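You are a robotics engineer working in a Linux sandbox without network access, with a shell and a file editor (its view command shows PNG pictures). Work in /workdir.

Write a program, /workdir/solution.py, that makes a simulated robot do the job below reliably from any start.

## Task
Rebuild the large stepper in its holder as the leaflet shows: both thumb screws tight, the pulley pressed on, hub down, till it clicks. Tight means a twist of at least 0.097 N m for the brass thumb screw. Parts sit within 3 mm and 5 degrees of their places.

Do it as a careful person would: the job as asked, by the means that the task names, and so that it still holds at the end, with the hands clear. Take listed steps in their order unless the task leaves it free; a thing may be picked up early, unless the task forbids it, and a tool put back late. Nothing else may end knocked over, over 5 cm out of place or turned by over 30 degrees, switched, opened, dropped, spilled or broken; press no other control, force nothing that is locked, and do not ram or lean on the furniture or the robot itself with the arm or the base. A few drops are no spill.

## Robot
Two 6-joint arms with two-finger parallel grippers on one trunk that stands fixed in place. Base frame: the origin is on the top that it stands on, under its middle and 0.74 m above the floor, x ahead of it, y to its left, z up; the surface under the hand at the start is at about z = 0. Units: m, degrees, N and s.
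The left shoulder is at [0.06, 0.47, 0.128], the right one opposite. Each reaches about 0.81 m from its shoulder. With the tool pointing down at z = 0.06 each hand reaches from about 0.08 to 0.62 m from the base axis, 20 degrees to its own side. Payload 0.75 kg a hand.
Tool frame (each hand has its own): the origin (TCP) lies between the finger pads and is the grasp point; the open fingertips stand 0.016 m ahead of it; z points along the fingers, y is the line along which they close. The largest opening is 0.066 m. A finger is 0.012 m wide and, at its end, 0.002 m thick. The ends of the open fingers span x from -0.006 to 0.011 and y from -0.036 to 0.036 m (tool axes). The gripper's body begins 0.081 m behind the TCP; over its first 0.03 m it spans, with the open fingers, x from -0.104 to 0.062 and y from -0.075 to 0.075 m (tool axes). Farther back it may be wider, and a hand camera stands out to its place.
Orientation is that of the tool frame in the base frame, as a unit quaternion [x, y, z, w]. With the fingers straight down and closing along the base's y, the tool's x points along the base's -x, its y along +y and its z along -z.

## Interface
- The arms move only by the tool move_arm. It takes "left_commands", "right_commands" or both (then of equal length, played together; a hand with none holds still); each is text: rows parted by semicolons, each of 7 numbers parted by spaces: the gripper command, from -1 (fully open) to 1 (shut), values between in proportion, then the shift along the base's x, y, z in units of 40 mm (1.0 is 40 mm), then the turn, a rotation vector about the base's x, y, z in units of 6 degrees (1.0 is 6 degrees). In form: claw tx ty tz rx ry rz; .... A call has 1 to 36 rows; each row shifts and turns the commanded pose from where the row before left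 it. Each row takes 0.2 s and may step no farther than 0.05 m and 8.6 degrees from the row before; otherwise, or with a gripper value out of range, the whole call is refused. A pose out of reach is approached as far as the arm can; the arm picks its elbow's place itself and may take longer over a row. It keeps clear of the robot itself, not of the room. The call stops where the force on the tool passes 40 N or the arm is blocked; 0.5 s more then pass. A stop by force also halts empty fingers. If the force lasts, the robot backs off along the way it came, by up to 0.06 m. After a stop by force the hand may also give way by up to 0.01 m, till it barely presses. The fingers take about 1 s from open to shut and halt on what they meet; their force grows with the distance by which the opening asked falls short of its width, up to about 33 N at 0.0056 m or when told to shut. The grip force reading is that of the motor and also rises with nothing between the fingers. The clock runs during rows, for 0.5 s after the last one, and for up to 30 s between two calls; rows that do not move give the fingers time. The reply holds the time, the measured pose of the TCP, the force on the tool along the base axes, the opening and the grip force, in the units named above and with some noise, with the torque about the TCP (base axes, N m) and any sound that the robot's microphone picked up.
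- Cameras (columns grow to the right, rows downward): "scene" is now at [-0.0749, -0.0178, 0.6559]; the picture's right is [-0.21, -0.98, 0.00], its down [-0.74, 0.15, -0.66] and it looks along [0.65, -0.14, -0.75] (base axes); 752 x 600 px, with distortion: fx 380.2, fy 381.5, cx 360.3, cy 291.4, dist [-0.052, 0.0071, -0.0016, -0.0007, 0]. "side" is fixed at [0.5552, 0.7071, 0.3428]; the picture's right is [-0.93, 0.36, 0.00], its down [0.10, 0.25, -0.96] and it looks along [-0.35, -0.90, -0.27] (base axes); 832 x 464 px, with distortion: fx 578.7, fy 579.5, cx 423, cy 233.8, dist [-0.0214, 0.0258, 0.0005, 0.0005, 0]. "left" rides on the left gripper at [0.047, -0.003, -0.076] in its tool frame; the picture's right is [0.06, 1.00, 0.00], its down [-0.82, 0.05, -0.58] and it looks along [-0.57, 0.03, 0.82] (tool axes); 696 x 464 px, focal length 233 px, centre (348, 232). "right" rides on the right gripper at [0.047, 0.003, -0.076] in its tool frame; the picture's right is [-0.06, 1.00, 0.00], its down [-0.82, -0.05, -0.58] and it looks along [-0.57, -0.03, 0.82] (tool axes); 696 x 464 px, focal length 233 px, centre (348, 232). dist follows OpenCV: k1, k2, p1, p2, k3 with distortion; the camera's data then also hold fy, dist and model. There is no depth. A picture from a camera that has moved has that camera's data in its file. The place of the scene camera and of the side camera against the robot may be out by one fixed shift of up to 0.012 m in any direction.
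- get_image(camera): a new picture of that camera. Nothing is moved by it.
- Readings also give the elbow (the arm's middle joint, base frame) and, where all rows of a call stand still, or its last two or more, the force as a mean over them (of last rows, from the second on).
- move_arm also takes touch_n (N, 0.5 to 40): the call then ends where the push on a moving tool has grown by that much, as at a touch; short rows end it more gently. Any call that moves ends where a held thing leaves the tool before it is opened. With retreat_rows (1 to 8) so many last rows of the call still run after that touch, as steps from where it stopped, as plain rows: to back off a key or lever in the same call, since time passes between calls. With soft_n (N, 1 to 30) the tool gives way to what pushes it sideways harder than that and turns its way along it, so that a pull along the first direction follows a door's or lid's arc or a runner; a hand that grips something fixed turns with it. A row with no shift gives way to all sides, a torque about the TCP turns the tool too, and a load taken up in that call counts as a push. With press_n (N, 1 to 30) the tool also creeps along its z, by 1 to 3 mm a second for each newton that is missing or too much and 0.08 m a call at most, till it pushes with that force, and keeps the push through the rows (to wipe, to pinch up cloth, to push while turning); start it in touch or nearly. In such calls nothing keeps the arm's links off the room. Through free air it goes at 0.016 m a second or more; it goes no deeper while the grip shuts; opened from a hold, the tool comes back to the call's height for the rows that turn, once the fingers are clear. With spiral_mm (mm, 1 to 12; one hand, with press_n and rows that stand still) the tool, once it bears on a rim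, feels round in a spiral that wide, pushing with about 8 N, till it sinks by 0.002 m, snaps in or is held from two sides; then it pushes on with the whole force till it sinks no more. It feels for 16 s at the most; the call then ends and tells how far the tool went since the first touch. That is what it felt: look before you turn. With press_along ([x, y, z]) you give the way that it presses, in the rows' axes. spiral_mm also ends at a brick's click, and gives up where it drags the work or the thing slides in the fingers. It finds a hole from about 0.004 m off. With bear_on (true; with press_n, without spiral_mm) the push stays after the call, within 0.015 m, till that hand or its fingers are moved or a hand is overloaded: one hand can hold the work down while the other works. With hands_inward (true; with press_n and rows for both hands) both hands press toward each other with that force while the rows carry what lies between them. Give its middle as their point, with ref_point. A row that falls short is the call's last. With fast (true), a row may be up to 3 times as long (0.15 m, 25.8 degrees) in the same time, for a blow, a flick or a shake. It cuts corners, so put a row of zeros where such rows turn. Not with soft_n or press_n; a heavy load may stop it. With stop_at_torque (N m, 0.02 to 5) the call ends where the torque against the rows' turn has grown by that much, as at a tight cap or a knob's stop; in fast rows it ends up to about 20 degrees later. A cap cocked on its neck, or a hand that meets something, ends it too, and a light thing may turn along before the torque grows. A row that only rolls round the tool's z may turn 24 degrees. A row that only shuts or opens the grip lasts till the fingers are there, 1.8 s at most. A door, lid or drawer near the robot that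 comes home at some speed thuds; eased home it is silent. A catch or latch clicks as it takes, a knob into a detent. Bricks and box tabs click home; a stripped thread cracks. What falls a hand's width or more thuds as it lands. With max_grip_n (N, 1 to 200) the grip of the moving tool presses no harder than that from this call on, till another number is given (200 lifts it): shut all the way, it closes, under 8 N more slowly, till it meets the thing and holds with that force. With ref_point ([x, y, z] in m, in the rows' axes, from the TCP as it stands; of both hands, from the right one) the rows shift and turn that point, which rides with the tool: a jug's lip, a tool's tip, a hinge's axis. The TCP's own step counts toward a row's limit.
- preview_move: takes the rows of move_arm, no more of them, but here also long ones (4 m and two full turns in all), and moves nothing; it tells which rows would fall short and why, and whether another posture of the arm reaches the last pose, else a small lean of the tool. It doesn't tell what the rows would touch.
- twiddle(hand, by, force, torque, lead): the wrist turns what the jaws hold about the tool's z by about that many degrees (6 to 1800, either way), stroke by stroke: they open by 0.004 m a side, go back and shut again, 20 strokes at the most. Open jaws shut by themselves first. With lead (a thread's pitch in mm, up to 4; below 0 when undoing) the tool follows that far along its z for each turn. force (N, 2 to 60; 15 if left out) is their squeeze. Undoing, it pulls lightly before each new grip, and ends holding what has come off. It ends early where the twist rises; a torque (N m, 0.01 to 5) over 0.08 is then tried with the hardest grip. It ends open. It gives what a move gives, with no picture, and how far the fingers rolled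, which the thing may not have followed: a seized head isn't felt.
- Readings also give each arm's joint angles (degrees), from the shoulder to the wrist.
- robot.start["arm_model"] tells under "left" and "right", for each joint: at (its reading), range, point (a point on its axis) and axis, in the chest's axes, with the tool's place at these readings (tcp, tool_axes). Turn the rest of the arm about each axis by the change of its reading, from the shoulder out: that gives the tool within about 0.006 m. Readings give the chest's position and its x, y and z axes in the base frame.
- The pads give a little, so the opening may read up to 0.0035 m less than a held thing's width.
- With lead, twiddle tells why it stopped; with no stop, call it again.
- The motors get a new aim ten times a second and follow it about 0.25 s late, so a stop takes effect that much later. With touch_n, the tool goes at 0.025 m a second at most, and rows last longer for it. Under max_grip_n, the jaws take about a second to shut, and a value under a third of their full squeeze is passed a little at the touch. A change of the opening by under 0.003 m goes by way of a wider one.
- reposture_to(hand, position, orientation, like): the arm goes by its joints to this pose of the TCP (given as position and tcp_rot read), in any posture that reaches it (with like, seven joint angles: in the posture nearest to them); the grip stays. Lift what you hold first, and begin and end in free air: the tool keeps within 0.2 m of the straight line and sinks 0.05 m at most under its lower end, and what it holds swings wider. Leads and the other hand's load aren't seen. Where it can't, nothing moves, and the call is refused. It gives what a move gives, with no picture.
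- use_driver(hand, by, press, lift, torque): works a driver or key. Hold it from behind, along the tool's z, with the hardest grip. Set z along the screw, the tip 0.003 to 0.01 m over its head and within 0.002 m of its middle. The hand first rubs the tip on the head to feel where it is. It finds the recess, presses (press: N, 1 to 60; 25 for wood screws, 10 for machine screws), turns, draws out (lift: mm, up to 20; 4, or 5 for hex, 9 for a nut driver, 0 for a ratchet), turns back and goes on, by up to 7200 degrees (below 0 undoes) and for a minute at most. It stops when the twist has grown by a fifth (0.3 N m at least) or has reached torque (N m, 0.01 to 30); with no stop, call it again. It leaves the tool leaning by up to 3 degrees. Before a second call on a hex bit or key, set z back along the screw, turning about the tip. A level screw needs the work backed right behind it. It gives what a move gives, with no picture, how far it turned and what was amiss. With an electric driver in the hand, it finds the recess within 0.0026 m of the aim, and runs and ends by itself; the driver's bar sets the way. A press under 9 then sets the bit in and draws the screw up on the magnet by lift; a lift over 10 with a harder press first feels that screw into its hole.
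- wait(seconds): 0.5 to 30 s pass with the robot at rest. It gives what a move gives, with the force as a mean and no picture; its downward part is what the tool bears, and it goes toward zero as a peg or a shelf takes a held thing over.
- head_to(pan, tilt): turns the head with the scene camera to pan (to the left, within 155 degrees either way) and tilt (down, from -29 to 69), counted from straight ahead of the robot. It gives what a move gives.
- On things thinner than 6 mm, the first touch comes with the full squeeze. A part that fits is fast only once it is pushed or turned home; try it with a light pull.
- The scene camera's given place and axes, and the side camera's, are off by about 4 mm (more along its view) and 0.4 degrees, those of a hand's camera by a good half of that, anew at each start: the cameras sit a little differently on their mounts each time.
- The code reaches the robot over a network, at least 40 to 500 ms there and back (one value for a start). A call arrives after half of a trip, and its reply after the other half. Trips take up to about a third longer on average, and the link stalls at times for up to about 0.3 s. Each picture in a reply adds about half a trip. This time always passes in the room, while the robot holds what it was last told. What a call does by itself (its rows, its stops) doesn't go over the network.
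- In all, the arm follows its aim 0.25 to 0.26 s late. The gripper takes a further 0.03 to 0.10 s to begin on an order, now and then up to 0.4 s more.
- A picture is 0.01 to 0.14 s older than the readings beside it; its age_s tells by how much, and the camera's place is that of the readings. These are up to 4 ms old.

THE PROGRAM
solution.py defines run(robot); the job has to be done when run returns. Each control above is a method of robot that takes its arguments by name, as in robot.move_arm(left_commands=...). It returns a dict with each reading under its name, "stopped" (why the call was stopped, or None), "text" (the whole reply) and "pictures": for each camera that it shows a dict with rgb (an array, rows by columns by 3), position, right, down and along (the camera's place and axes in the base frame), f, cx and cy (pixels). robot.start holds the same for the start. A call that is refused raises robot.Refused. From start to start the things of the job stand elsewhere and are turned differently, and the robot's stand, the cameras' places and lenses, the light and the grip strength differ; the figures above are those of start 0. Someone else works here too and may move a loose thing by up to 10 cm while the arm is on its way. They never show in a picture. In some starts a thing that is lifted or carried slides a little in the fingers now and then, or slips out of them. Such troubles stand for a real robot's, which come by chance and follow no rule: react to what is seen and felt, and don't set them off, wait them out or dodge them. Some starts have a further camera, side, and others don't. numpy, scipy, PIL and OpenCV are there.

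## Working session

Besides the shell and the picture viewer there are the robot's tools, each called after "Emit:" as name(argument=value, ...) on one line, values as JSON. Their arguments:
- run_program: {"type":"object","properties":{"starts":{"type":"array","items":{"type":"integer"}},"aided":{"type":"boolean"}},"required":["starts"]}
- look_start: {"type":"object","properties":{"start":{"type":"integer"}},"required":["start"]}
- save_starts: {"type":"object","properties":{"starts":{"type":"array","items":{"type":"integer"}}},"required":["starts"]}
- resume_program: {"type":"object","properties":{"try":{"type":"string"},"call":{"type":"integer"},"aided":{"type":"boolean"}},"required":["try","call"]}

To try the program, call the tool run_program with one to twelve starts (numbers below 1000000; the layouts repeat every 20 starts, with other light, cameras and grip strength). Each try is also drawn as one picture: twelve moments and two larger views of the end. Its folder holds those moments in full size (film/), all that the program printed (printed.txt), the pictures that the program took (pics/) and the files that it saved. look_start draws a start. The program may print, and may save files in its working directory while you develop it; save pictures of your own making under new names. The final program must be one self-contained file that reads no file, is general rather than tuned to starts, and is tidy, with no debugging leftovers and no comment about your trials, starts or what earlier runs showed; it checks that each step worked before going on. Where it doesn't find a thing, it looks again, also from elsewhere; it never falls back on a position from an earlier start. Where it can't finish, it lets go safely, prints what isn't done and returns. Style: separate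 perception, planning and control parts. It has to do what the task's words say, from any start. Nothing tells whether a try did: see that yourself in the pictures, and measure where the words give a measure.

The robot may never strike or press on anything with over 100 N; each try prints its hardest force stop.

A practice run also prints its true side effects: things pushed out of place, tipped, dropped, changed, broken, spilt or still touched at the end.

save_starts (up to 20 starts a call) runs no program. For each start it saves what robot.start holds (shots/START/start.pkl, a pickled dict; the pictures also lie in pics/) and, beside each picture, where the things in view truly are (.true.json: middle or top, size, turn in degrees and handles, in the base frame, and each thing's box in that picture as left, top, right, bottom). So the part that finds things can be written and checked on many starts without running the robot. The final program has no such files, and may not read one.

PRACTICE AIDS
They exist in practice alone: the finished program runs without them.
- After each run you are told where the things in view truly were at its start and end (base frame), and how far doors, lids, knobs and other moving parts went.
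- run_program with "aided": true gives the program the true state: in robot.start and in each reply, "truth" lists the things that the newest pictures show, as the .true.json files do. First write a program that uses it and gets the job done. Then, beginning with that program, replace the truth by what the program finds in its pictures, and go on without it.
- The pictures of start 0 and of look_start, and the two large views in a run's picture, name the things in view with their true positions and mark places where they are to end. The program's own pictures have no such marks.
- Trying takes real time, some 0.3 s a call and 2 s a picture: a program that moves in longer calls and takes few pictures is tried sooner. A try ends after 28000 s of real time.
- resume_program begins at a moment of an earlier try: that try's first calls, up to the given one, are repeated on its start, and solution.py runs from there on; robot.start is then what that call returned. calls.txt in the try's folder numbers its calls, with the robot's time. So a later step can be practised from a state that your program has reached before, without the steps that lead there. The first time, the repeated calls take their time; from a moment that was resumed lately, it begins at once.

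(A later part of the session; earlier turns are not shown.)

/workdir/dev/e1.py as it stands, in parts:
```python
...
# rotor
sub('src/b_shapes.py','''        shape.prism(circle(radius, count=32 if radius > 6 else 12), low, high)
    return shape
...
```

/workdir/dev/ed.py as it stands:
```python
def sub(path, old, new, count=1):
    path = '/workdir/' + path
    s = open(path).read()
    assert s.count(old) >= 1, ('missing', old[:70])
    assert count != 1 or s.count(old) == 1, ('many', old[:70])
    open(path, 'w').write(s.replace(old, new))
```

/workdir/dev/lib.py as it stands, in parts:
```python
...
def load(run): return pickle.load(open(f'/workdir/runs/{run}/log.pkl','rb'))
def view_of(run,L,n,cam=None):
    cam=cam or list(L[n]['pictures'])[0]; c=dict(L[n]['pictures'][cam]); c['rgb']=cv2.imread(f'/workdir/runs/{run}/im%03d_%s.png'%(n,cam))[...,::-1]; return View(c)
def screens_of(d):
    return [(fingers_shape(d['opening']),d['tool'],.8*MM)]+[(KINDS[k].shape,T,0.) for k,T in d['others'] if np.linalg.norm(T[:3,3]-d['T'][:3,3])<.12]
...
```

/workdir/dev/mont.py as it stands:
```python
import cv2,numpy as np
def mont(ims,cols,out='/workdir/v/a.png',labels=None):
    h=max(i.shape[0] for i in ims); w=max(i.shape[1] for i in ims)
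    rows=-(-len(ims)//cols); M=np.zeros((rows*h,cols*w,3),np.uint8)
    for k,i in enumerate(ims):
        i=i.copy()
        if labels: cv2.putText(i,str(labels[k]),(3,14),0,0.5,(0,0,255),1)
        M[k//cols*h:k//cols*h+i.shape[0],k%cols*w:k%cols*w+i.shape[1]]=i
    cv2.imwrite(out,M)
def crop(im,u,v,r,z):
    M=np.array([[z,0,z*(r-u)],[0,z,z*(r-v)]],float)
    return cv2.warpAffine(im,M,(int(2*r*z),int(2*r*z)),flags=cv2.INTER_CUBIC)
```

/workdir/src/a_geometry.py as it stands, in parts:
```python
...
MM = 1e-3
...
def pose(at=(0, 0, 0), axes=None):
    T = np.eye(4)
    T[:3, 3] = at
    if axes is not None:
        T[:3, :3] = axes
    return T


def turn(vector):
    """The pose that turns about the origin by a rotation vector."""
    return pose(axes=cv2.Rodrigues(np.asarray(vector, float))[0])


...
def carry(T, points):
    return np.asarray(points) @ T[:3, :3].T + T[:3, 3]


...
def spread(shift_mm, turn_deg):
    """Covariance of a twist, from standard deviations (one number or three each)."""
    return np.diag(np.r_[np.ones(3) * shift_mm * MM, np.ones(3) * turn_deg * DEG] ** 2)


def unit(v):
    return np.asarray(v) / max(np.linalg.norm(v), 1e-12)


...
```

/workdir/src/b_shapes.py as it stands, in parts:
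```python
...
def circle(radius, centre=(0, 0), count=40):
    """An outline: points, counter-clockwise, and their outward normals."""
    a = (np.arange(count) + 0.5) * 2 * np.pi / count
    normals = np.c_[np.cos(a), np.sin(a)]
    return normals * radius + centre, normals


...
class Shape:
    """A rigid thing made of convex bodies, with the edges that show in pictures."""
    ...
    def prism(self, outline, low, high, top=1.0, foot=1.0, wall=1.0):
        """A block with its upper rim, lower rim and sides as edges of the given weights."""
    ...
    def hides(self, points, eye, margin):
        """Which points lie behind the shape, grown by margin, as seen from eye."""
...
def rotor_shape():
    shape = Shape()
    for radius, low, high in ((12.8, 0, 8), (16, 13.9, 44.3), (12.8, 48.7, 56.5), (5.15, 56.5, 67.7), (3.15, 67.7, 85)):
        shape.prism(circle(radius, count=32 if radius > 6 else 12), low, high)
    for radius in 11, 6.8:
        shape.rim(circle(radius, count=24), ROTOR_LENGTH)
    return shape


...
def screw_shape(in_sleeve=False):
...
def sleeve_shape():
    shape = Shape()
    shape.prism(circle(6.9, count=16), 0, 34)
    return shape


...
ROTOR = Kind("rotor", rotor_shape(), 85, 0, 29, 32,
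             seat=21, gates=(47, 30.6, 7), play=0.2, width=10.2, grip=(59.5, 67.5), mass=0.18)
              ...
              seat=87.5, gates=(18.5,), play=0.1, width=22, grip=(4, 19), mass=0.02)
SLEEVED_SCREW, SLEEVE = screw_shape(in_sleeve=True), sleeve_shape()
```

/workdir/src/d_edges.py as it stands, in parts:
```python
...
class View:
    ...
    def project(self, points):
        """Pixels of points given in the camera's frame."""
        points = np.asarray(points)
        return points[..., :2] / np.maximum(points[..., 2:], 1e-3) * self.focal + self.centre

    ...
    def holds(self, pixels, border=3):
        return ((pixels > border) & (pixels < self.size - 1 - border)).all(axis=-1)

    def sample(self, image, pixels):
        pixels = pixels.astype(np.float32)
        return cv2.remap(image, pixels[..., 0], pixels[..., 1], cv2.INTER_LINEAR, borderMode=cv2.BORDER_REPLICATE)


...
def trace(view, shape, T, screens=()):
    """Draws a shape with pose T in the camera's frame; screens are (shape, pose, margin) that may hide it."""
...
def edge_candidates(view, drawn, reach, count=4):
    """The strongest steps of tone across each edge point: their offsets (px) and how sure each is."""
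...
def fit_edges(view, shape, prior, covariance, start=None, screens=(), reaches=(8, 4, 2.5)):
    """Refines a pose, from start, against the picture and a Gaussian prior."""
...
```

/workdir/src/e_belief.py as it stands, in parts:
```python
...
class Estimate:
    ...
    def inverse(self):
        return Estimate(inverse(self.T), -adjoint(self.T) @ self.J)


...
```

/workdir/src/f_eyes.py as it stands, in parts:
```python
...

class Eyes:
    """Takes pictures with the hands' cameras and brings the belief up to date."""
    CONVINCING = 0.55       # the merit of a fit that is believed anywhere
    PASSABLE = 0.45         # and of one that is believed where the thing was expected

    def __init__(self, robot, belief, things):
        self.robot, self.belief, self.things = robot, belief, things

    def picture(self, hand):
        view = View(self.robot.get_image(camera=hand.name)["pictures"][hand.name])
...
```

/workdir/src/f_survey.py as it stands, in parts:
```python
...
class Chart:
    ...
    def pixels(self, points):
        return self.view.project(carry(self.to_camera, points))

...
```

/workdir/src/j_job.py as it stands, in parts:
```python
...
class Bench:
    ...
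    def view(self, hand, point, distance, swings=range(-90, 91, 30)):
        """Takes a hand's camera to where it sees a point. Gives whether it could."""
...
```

View /workdir/v/a.png

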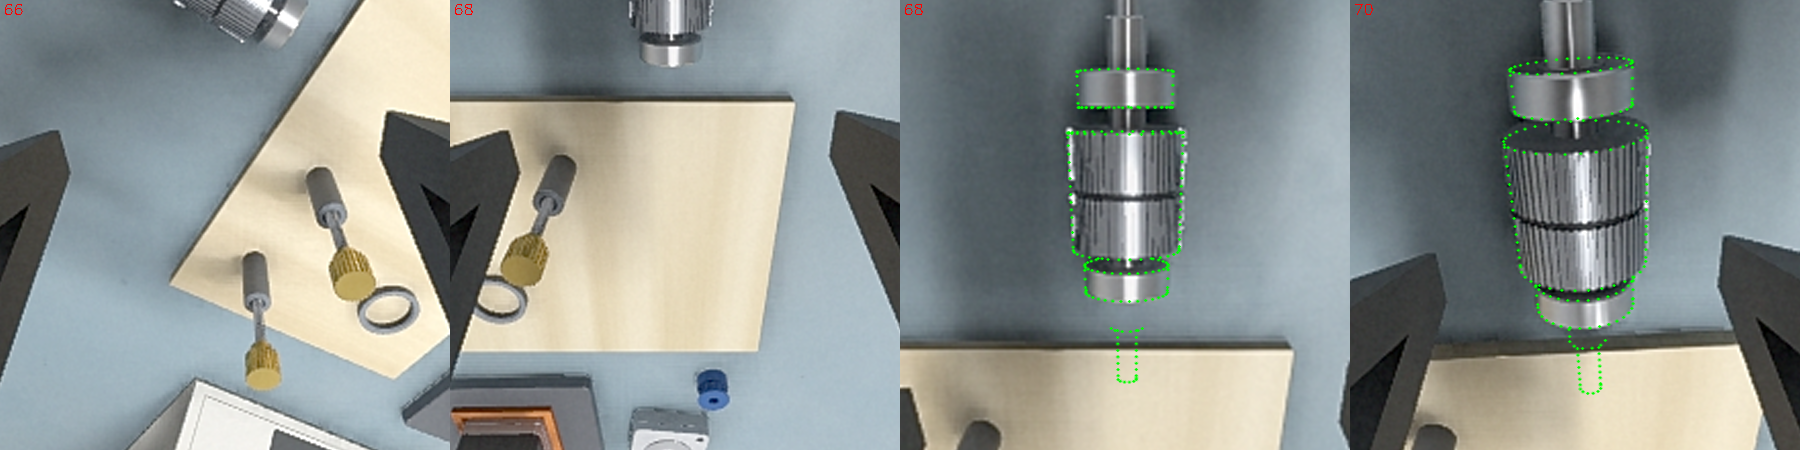

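```bash
cd /workdir/dev && cat > fliptest.py <<'E'
from lib import *
shaft=Shape()
for radius, low, high in ((5.15, 56.5, 67.7), (3.15, 67.7, 85)): shaft.prism(circle(radius,count=12),low,high,foot=0)
FLIP=pose(Z*57.2*MM)@turn(X*np.pi)
for run in sorted(glob.glob('/workdir/runs/01[679]_*')):
    run=run.split('/')[-1]; L,D=load(run)
    ns=[int(l[1:4]) for l in open(f'/workdir/runs/{run}/trace.txt') if 'IDENT rotor True' in l and 'tilt' in l and 60<float(l.split('tilt')[1].split()[0])]
    for n in ns:
      for d in [d for d in D if d['n'] in (n,n+2) and d['kind']=='rotor']:
        v=view_of(run,L,d['n']); out=[]
        for T in d['T'],d['T']@FLIP:
            f=fit_edges(v,ROTOR.shape,T,spread(2,2),screens=screens_of(d))
            g=fit_edges(v,shaft,f.T,spread(.3,.3),screens=screens_of(d)+[(ROTOR.shape,f.T,-.5*MM)],reaches=(2.5,))
            out.append('%.2f/%3.0f shaft %.2f/%2.0f'%(f.support,f.visible,g.support,g.visible))
        print(run,d['n'],' | '.join(out))
E
python fliptest.py; cd ..; grep -v "miss \|SURVEY" runs/019_start411/trace.txt | awk '/== install \[.rotor/{f=1} /SETTLE rotor/{f=0} f' | grep "rotor\|TROUBLE" | cut -c1-150 | head -70
```

```text
016_start300 80 0.70/117 shaft 0.65/28 | 0.67/111 shaft 0.23/16
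016_start300 82 0.72/129 shaft 0.84/25 | 0.60/137 shaft 0.34/24
016_start311 12 0.69/122 shaft 0.76/25 | 0.56/131 shaft 0.24/26
016_start314 87 0.73/125 shaft 0.84/14 | 0.71/118 shaft 0.00/ 0
017_start310 62 0.66/125 shaft 0.62/29 | 0.62/124 shaft 0.26/23
017_start310 64 0.68/129 shaft 0.72/25 | 0.56/137 shaft 0.32/24
017_start319 119 0.71/115 shaft 0.73/26 | 0.62/113 shaft 0.29/19
017_start319 121 0.74/158 shaft 0.79/22 | 0.69/ 95 shaft 0.42/ 4
019_start400 68 0.71/113 shaft 0.38/19 | 0.69/115 shaft 0.58/24
019_start400 70 0.64/137 shaft 0.32/17 | 0.65/144 shaft 0.77/32
019_start410 64 0.67/118 shaft 0.46/18 | 0.62/123 shaft 0.41/29
019_start410 66 0.59/138 shaft 0.58/30 | 0.61/136 shaft 0.30/23
019_start411 12 0.58/124 shaft 0.24/26 | 0.56/127 shaft 0.49/18
019_start411 14 0.52/141 shaft 0.27/27 | 0.62/145 shaft 0.61/20
019_start411 137 0.67/136 shaft 0.66/31 | 0.60/149 shaft 0.27/25
[ 94  165] == install ['rotor']
[ 94  165] == shift ['rotor']
[ 94  165] PICK rotor left at [387. 175.  23.] tilt 88 slant 38/50 cost 1.90 [-63.  26. 103.  43.  63.  63.]
[ 97  180]    l rotor         sup 0.49 vis 144 sur 0.6 meh d[0.4 0.4 0.1 0.3 0.  0. ]
[ 99  182]    l rotor         sup 0.53 vis 150 sur 1.4 meh d[ 0.   0.4 -0.1 -0.3 -0.1 -0.3]
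[101  184]    l rotor         sup 0.50 vis 158 sur 1.0 meh d[-0.2 -0.4 -0.  -0.3  0.1  0. ]
[104  188]    l rotor         sup 0.46 vis 147 sur 0.7 meh d[-0.5 -0.3 -0.3 -0.1  1.6 -0.1]
[104  188] == put_down ['rotor']
[107  200]    l rotor         sup 0.45 vis 147 sur 1.7 BAD d[-0.1  0.   0.   0.4 -0.3 -0.2]
[107  200] TROUBLE the rotor isn't where it should be
[110  209] == install ['rotor']
[110  209] == put_down ['rotor']
[112  219]    l rotor         sup 0.49 vis 149 sur 0.7 meh d[-0.3 -0.3  0.1  0.2 -1.  -0.1]
[114  222]    l rotor         sup 0.58 vis 147 sur 1.0 ok  d[ 0.3 -0.1  5.  -0.4  0.6 -0.4]
[116  224]    l rotor         sup 0.59 vis 139 sur 1.6 ok  d[ 0.8 -0.2  7.9 -0.8 -0.1 -0.2]
[118  227]    l rotor         sup 0.62 vis 146 sur 1.8 ok  d[ 2.3 -1.   7.6 -2.1 -2.3  0.6]
[119  230] == let_go ['rotor']
[123  237]    l rotor         sup 0.34 vis 161 sur 0.8 BAD d[-0.4  1.1  0.5  2.   0.3 -0.1]
[123  237] TROUBLE the rotor isn't where it should be
[126  246] == install ['rotor']
[126  246] PICK rotor right at [168.  42.   0.] tilt 1 slant 9/10 cost 0.17 [78. 31. 74.  1. 65. -1.]
[130  256]    r rotor         sup 0.31 vis 114 sur 2.3 BAD d[ 5.5  0.7  2.4 -1.9  2.8  0.1]
[130  256] TROUBLE the rotor isn't where it should be
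[131  260] == doubt ['rotor']
[133  264] == install ['rotor']
[135  270] == inspect ['rotor']
[137  275]    l rotor         sup 0.65 vis 138 sur 1.3 ok  d[ 6.3 -0.9  1.2 -0.9 -2.1 -0. ]
[137  275] IDENT rotor True True [109.  39.  16.] tilt 88 yaw 0 [0.65 0.58 0.34]
[137  275] == shift ['rotor']
[137  275] PICK rotor right at [80. 39. 15.] tilt 88 slant 33/55 cost 1.85 [72. 46. 64. 32. 83. 64.]
[140  289]    r rotor         sup 0.64 vis 130 sur 1.4 ok  d[0.5 1.3 0.5 0.9 0.5 0.1]
[142  290]    r rotor         sup 0.63 vis 141 sur 1.1 ok  d[ 0.3  0.2 -0.3  0.2  0.  -0.1]
[144  292]    r rotor         sup 0.66 vis 141 sur 0.7 ok  d[-0.   0.1  0.1  0.1 -0.  -0.1]
[146  294]    r rotor         sup 0.61 vis 159 sur 1.6 ok  d[-0.8  0.1 -0.1  0.2 -0.1 -0.3]
[148  296]    r rotor         sup 0.61 vis 159 sur 0.8 ok  d[-0.1 -0.1  0.2  0.   0.1 -0.3]
[151  300]    r rotor         sup 0.62 vis 145 sur 0.4 ok  d[-0.6  0.2 -0.1  0.  -0.1 -0.2]
[151  300] == put_down ['rotor']
[154  311]    r rotor         sup 0.63 vis 146 sur 1.2 ok  d[-0.1 -0.2 -0.2 -0.1  0.3 -0. ]
[156  313]    r rotor         sup 0.65 vis 147 sur 1.1 ok  d[-0.2 -0.  -0.1  0.   0.2 -0. ]
[157  315] == let_go ['rotor']
[161  321]    r rotor         sup 0.69 vis 121 sur 0.3 ok  d[-0.4  0.4  0.3  0.2  0.5 -0. ]
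[161  321] PUT rotor [133. -99.  28.] tilt 0.1
[161  321] == install ['rotor']
[161  321] PICK rotor right at [133. -99.  -1.] tilt 0 slant 10/10 cost 0.16 [ 79.   6. 114.   0.  50.  -0.]
[163  327]    r rotor         sup 0.75 vis 110 sur 0.8 ok  d[-0.6 -0.4 -0.6 -0.1  0.3 -0. ]
[165  329]    r rotor         sup 0.75 vis 120 sur 0.7 ok  d[-0.  -0.3  0.4 -0.1 -0.1 -0. ]
[167  332]    r rotor         sup 0.76 vis 151 sur 1.1 ok  d[ 0.1  0.   0.8 -0.2  0.1 -0.1]
[169  333]    r rotor         sup 0.74 vis 150 sur 0.6 ok  d[-0.  -0.1  0.2 -0.1  0.1  0. ]
[171  334]    r rotor         sup 0.77 vis 151 sur 0.5 ok  d[ 0.  -0.1 -0.  -0.1 -0.  -0. ]
[174  338]    r rotor         sup 0.72 vis 111 sur 0.9 ok  d[-0.9  0.3 -1.   0.3  0.5  0. ]
[174  338] == set_in ['rotor']
[176  343]    r rotor         sup 0.68 vis 111 sur 0.6 ok  d[ 0.   0.3 -0.2  0.2 -0.1 -0.1] seat[-0.6 -1.7 64.   0.  -0.3 -0. ]
[178  345]    r rotor         sup 0.69 vis 111 sur 0.4 ok  d[-0.   0.1 -0.   0.1  0.  -0. ] seat[-0.6 -1.  50.7 -0.  -0.4  0. ]
[180  347]    r rotor         sup 0.71 vis 114 sur 0.8 ok  d[ 0.   0.3  0.   0.2 -0.  -0. ] seat[-0.3  0.8 41.3  0.5 -0.2  0. ]
[180  347] LOWER rotor to [-0.  0. 41.] got [-0.2  0.7 41.   0.5 -0.2  0. ]
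[182  349]    r rotor         sup 0.71 vis 114 sur 0.1 ok  d[ 0.  0.  0. -0. -0. -0.] seat[-0.8  0.1 35.2  0.5  0.   0. ]
[182  349] LOWER rotor to [-0.   0.1 34.6] got [-0.9  0.3 35.2  0.5  0.   0. ]
[184  351]    r rotor         sup 0.69 vis 102 sur 0.2 ok  d[ 0.  -0.   0.  -0.  -0.  -0.1] seat[ 0.7  0.2 24.2  0.5 -0.2 -0. ]
[184  351] LOWER rotor to [-0.   0.  24.6] got [ 0.6  0.  24.1  0.5 -0.2  0. ]
[186  354]    r rotor         sup 0.70 vis  96 sur 0.3 ok  d[ 0.   0.1  0.1  0.   0.  -0. ] seat[-0.5  0.1 12.4  0.4 -0.2 -0. ]
[186  354] LOWER rotor to [ 0.  0. 11.] got [-0.4  0.2 12.5  0.4 -0.1 -0. ]
[188  356]    r rotor         sup 0.66 vis  98 sur 1.1 ok  d[ 0.   0.2  0.3  0.1 -0.   0. ] seat[-0.5  0.6  3.6  0.4 -0.2  0. ]
[188  356] LOWER rotor to [ 0.1 -0.   1. ] got [-0.4  0.7  3.4  0.5 -0.1 -0. ]
[190  358]    r rotor         sup 0.67 vis  79 sur 1.1 ok  d[-0.   0.6  0.9  0.   0.1  0. ] seat[-0.4  1.2  0.6  0.7 -0.  -0. ]
[190  358] LOWER rotor to [ 0.1 -0.2 -5. ] got [-0.5  1.   0.7  0.7  0.1  0. ]
```

```bash
cd /workdir/dev && cat > /tmp/z.py <<'E'
import sys; sys.path.insert(0,'/workdir/dev')
from lib import *
FLIP=pose(Z*57.2*MM)@turn(X*np.pi); ims=[]
for run,n,flip in ('016_start300',82,0),('017_start310',64,0),('019_start400',70,1),('019_start410',64,0),('019_start410',66,0),('019_start411',14,1):
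    L,D=load(run); v=view_of(run,L,n); d=[d for d in D if d['n']==n and d['kind']=='rotor'][0]
    f=fit_edges(v,ROTOR.shape,d['T']@(FLIP if flip else np.eye(4)),spread(2,2),screens=screens_of(d))
    t=trace(v,ROTOR.shape,f.T,screens_of(d)); c=(t.pixels.max(0)+t.pixels.min(0))/2; r=(t.pixels.max(0)-t.pixels.min(0)).max()/2+10; z=260/r
    im=crop((255*(v.rgb[...,::-1]/255).clip(0,1)**0.7).astype(np.uint8),*c,r,z)
    fo,su=edge_candidates(v,t,2.5); q=(np.sqrt(su)*np.exp(-.5*(fo/.7)**2)).max(1)
    for p,k in zip(t.pixels,q): cv2.circle(im,tuple(((p-c+r)*z*16).astype(int)),22,(0,255,0) if k>.5 else (0,0,255),-1,cv2.LINE_AA,4)
    ims.append(im)
mont(ims,3,labels=list('abcdef'))
E
python /tmp/z.py
```

```text
(no output)
```

View /workdir/v/a.png

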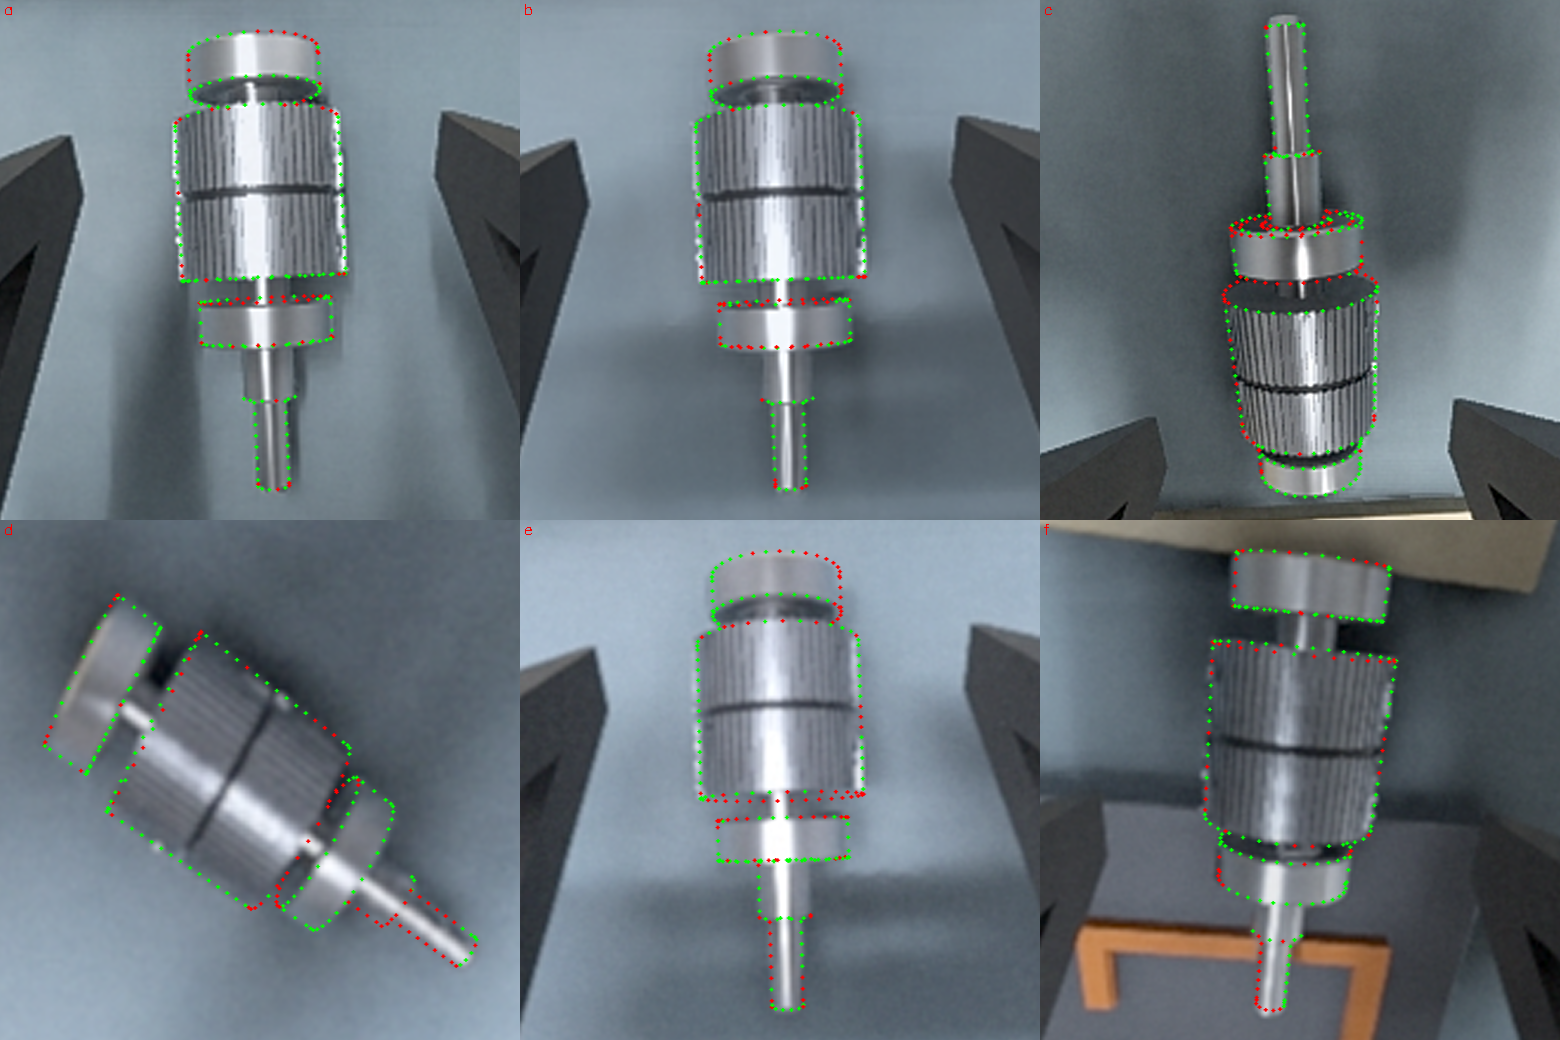

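```bash
cd /workdir/dev && cat > e2.py <<'E'
from ed import sub
sub('src/b_shapes.py','circle(radius, count=32 if radius > 6 else 12)','circle(radius, count=32 if radius > 6 else 20)')
sub('src/b_shapes.py','''SLEEVED_SCREW, SLEEVE = screw_shape(in_sleeve=True), sleeve_shape()
''','''SLEEVED_SCREW, SLEEVE = screw_shape(in_sleeve=True), sleeve_shape()
END_FOR_END = pose(Z * 57.3 * MM) @ turn(X * np.pi)     # leaves a rotor looking the same, but for its shaft
''')
sub('src/f_eyes.py','''class Eyes:
''','''def shaft_side(view, T, screens):
    """Near 1 if a rotor at T shows its shaft's streaks of light, near -1 if they show at its other end, 0 if unsure."""
    streaks = []
    for end in T, T @ END_FOR_END:
        points = carry(end, np.outer(np.linspace(64, 82, 13), Z * MM))
        pixels = view.project(points)
        clear = view.holds(pixels, 10)
        for shape, place, margin in [(ROTOR.shape, T, -5.3 * MM), *screens]:
            clear &= ~shape.hides(carry(inverse(place), points), inverse(place)[:3, 3], margin)
        if clear.sum() < 5:
            return 0.0
        across = unit(pixels[-1] - pixels[0])[::-1] * [1, -1] * view.focal * MM / points[:, 2].mean()
        tones = view.sample(view.tones[..., 0], pixels[clear, None] + np.linspace(-5, 5, 15)[:, None] * across)
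        streaks.append(np.abs(np.median(np.diff(tones, axis=1), axis=0)).sum() + view.faint)
    return (streaks[0] - streaks[1]) / sum(streaks)


class Eyes:
''')
E
python e2.py && cat > fliptest.py <<'E'
from lib import *
for run in sorted(glob.glob('/workdir/runs/01[679]_*')):
    run=run.split('/')[-1]; L,D=load(run)
    ns=[int(l[1:4]) for l in open(f'/workdir/runs/{run}/trace.txt') if 'IDENT rotor True' in l and 'tilt' in l and 60<float(l.split('tilt')[1].split()[0])]
    for n in ns:
        print(run,n,[round(float(shaft_side(view_of(run,L,d['n']),d['T'],screens_of(d))),2) for d in [d for d in D if d['n']>=n and d['kind']=='rotor'][:9]])
E
python fliptest.py; grep -h "IDENT rotor" ../runs/01[679]*/trace.txt | cut -c1-120 | grep -v "tilt [0-9] "
```

```text
016_start300 80 [0.93, 0.94, 0.93, 0.94, 0.92, 0.93, 0.91, 0.89, 0.92]
016_start311 12 [0.94, 0.0, 0.54, 0.0, 0.0, 0.0, 0.0, 0.0, 0.0]
016_start314 87 [0.0]
017_start310 62 [0.97, 0.95, 0.96, 0.94, 0.95, 0.91, 0.87, 0.0, 0.0]
017_start319 119 [0.93, 0.66, 0.26, 0.0, 0.0, 0.0, 0.0, 0.0, 0.0]
019_start400 68 [-0.88, -0.8, -0.6, -0.61, -0.62, -0.65, -0.5, -0.75, -0.69]
019_start410 64 [0.88, 0.94, 0.94, 0.84, 0.88, 0.91, 0.9, 0.0, 0.0]
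019_start411 12 [-0.9, -0.95, -0.95, -0.85, -0.88, -0.87, -0.89, -0.85, -0.84]
019_start411 137 [0.92, 0.92, 0.92, 0.91, 0.93, 0.93, 0.72, 0.84, 0.83]
[ 80  140] IDENT rotor True True [ 317. -280.   16.] tilt 90 yaw -88 [0.7  0.49 0.41]
[ 12   28] IDENT rotor True True [370.  77.  19.] tilt 74 yaw -88 [0.64 0.43 0.52 0.5 ]
[ 85  138] IDENT rotor False False [438. -53.  20.] tilt 89 yaw 82 [0.38 0.44 0.38 0.34]
[ 87  143] IDENT rotor True True [457. -55.  12.] tilt 89 yaw 83 [0.59 0.43 0.35 0.39]
[ 62  132] IDENT rotor True True [ 195. -157.   16.] tilt 89 yaw 180 [0.62 0.67 0.44]
[119  195] IDENT rotor True True [ 491. -272.   15.] tilt 87 yaw -69 [0.71 0.55 0.63 0.41]
[ 66  118] IDENT rotor False False [ 319. -282.   20.] tilt 89 yaw -87 [0.68 0.49 0.67]
[ 68  123] IDENT rotor True True [ 319. -277.   14.] tilt 87 yaw 94 [0.67 0.53 0.69]
[ 62  108] IDENT rotor False False [ 194. -160.   20.] tilt 90 yaw -179 [0.61 0.6  0.4 ]
[ 64  112] IDENT rotor True True [ 196. -158.   17.] tilt 92 yaw 180 [0.67 0.63 0.39]
[ 12   29] IDENT rotor True True [366.  69.  19.] tilt 99 yaw 90 [0.54 0.57 0.4  0.47]
[137  275] IDENT rotor True True [109.  39.  16.] tilt 88 yaw 0 [0.65 0.58 0.34]
```

```bash
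cd /workdir && wc -l src/*.py && ls dev runs | head -100
```

```text
   108 src/a_geometry.py
   273 src/b_shapes.py
    48 src/c_kinematics.py
   205 src/d_edges.py
   191 src/e_belief.py
   154 src/f_eyes.py
   258 src/f_survey.py
   281 src/g_planning.py
   177 src/h_control.py
   567 src/j_job.py
  2262 total
dev:
__pycache__
base.py
bundle.py
creep.py
curves.py
e1.py
e2.py
ed.py
err.pkl
err.py
err2.py
fing.py
fing2.py
fing3.py
fit3.py
fliptest.py
hooks.py
jit.py
kin.py
lagfit.py
lagfit2.py
leaftest.py
lib.py
mont.py
ov0.py
paint.py
plantest.py
quant.py
ramp.py
ramp2.py
rottest.py
scr.py
screwfit.py
sdbg.py
seated_stats.py
shapefit.py
show.py
stest.py
t1.py
tau.py
tau2.py
truth_survey.py
tw2.py
twist_stats.py
twtest.py
x.py
x_collect.py
x_probe.py
x_tight.py
zoom.py

runs:
002_start0
003_start17
004_start10
004_start13
005_start9
006_start1
006_start14
006_start8
007_start14
008_start14
009_start14
010_start1
010_start14
010_start2
010_start4
010_start6
010_start8
011_start1
011_start14
011_start15
011_start2
011_start4
011_start8
012_start1
012_start14
012_start16
012_start2
012_start6
012_start8
013_start2
015_start200
015_start202
015_start203
015_start204
015_start207
015_start210
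015_start211
015_start215
015_start218
015_start219
016_start300
016_start303
016_start307
016_start311
016_start314
016_start317
017_start301
```

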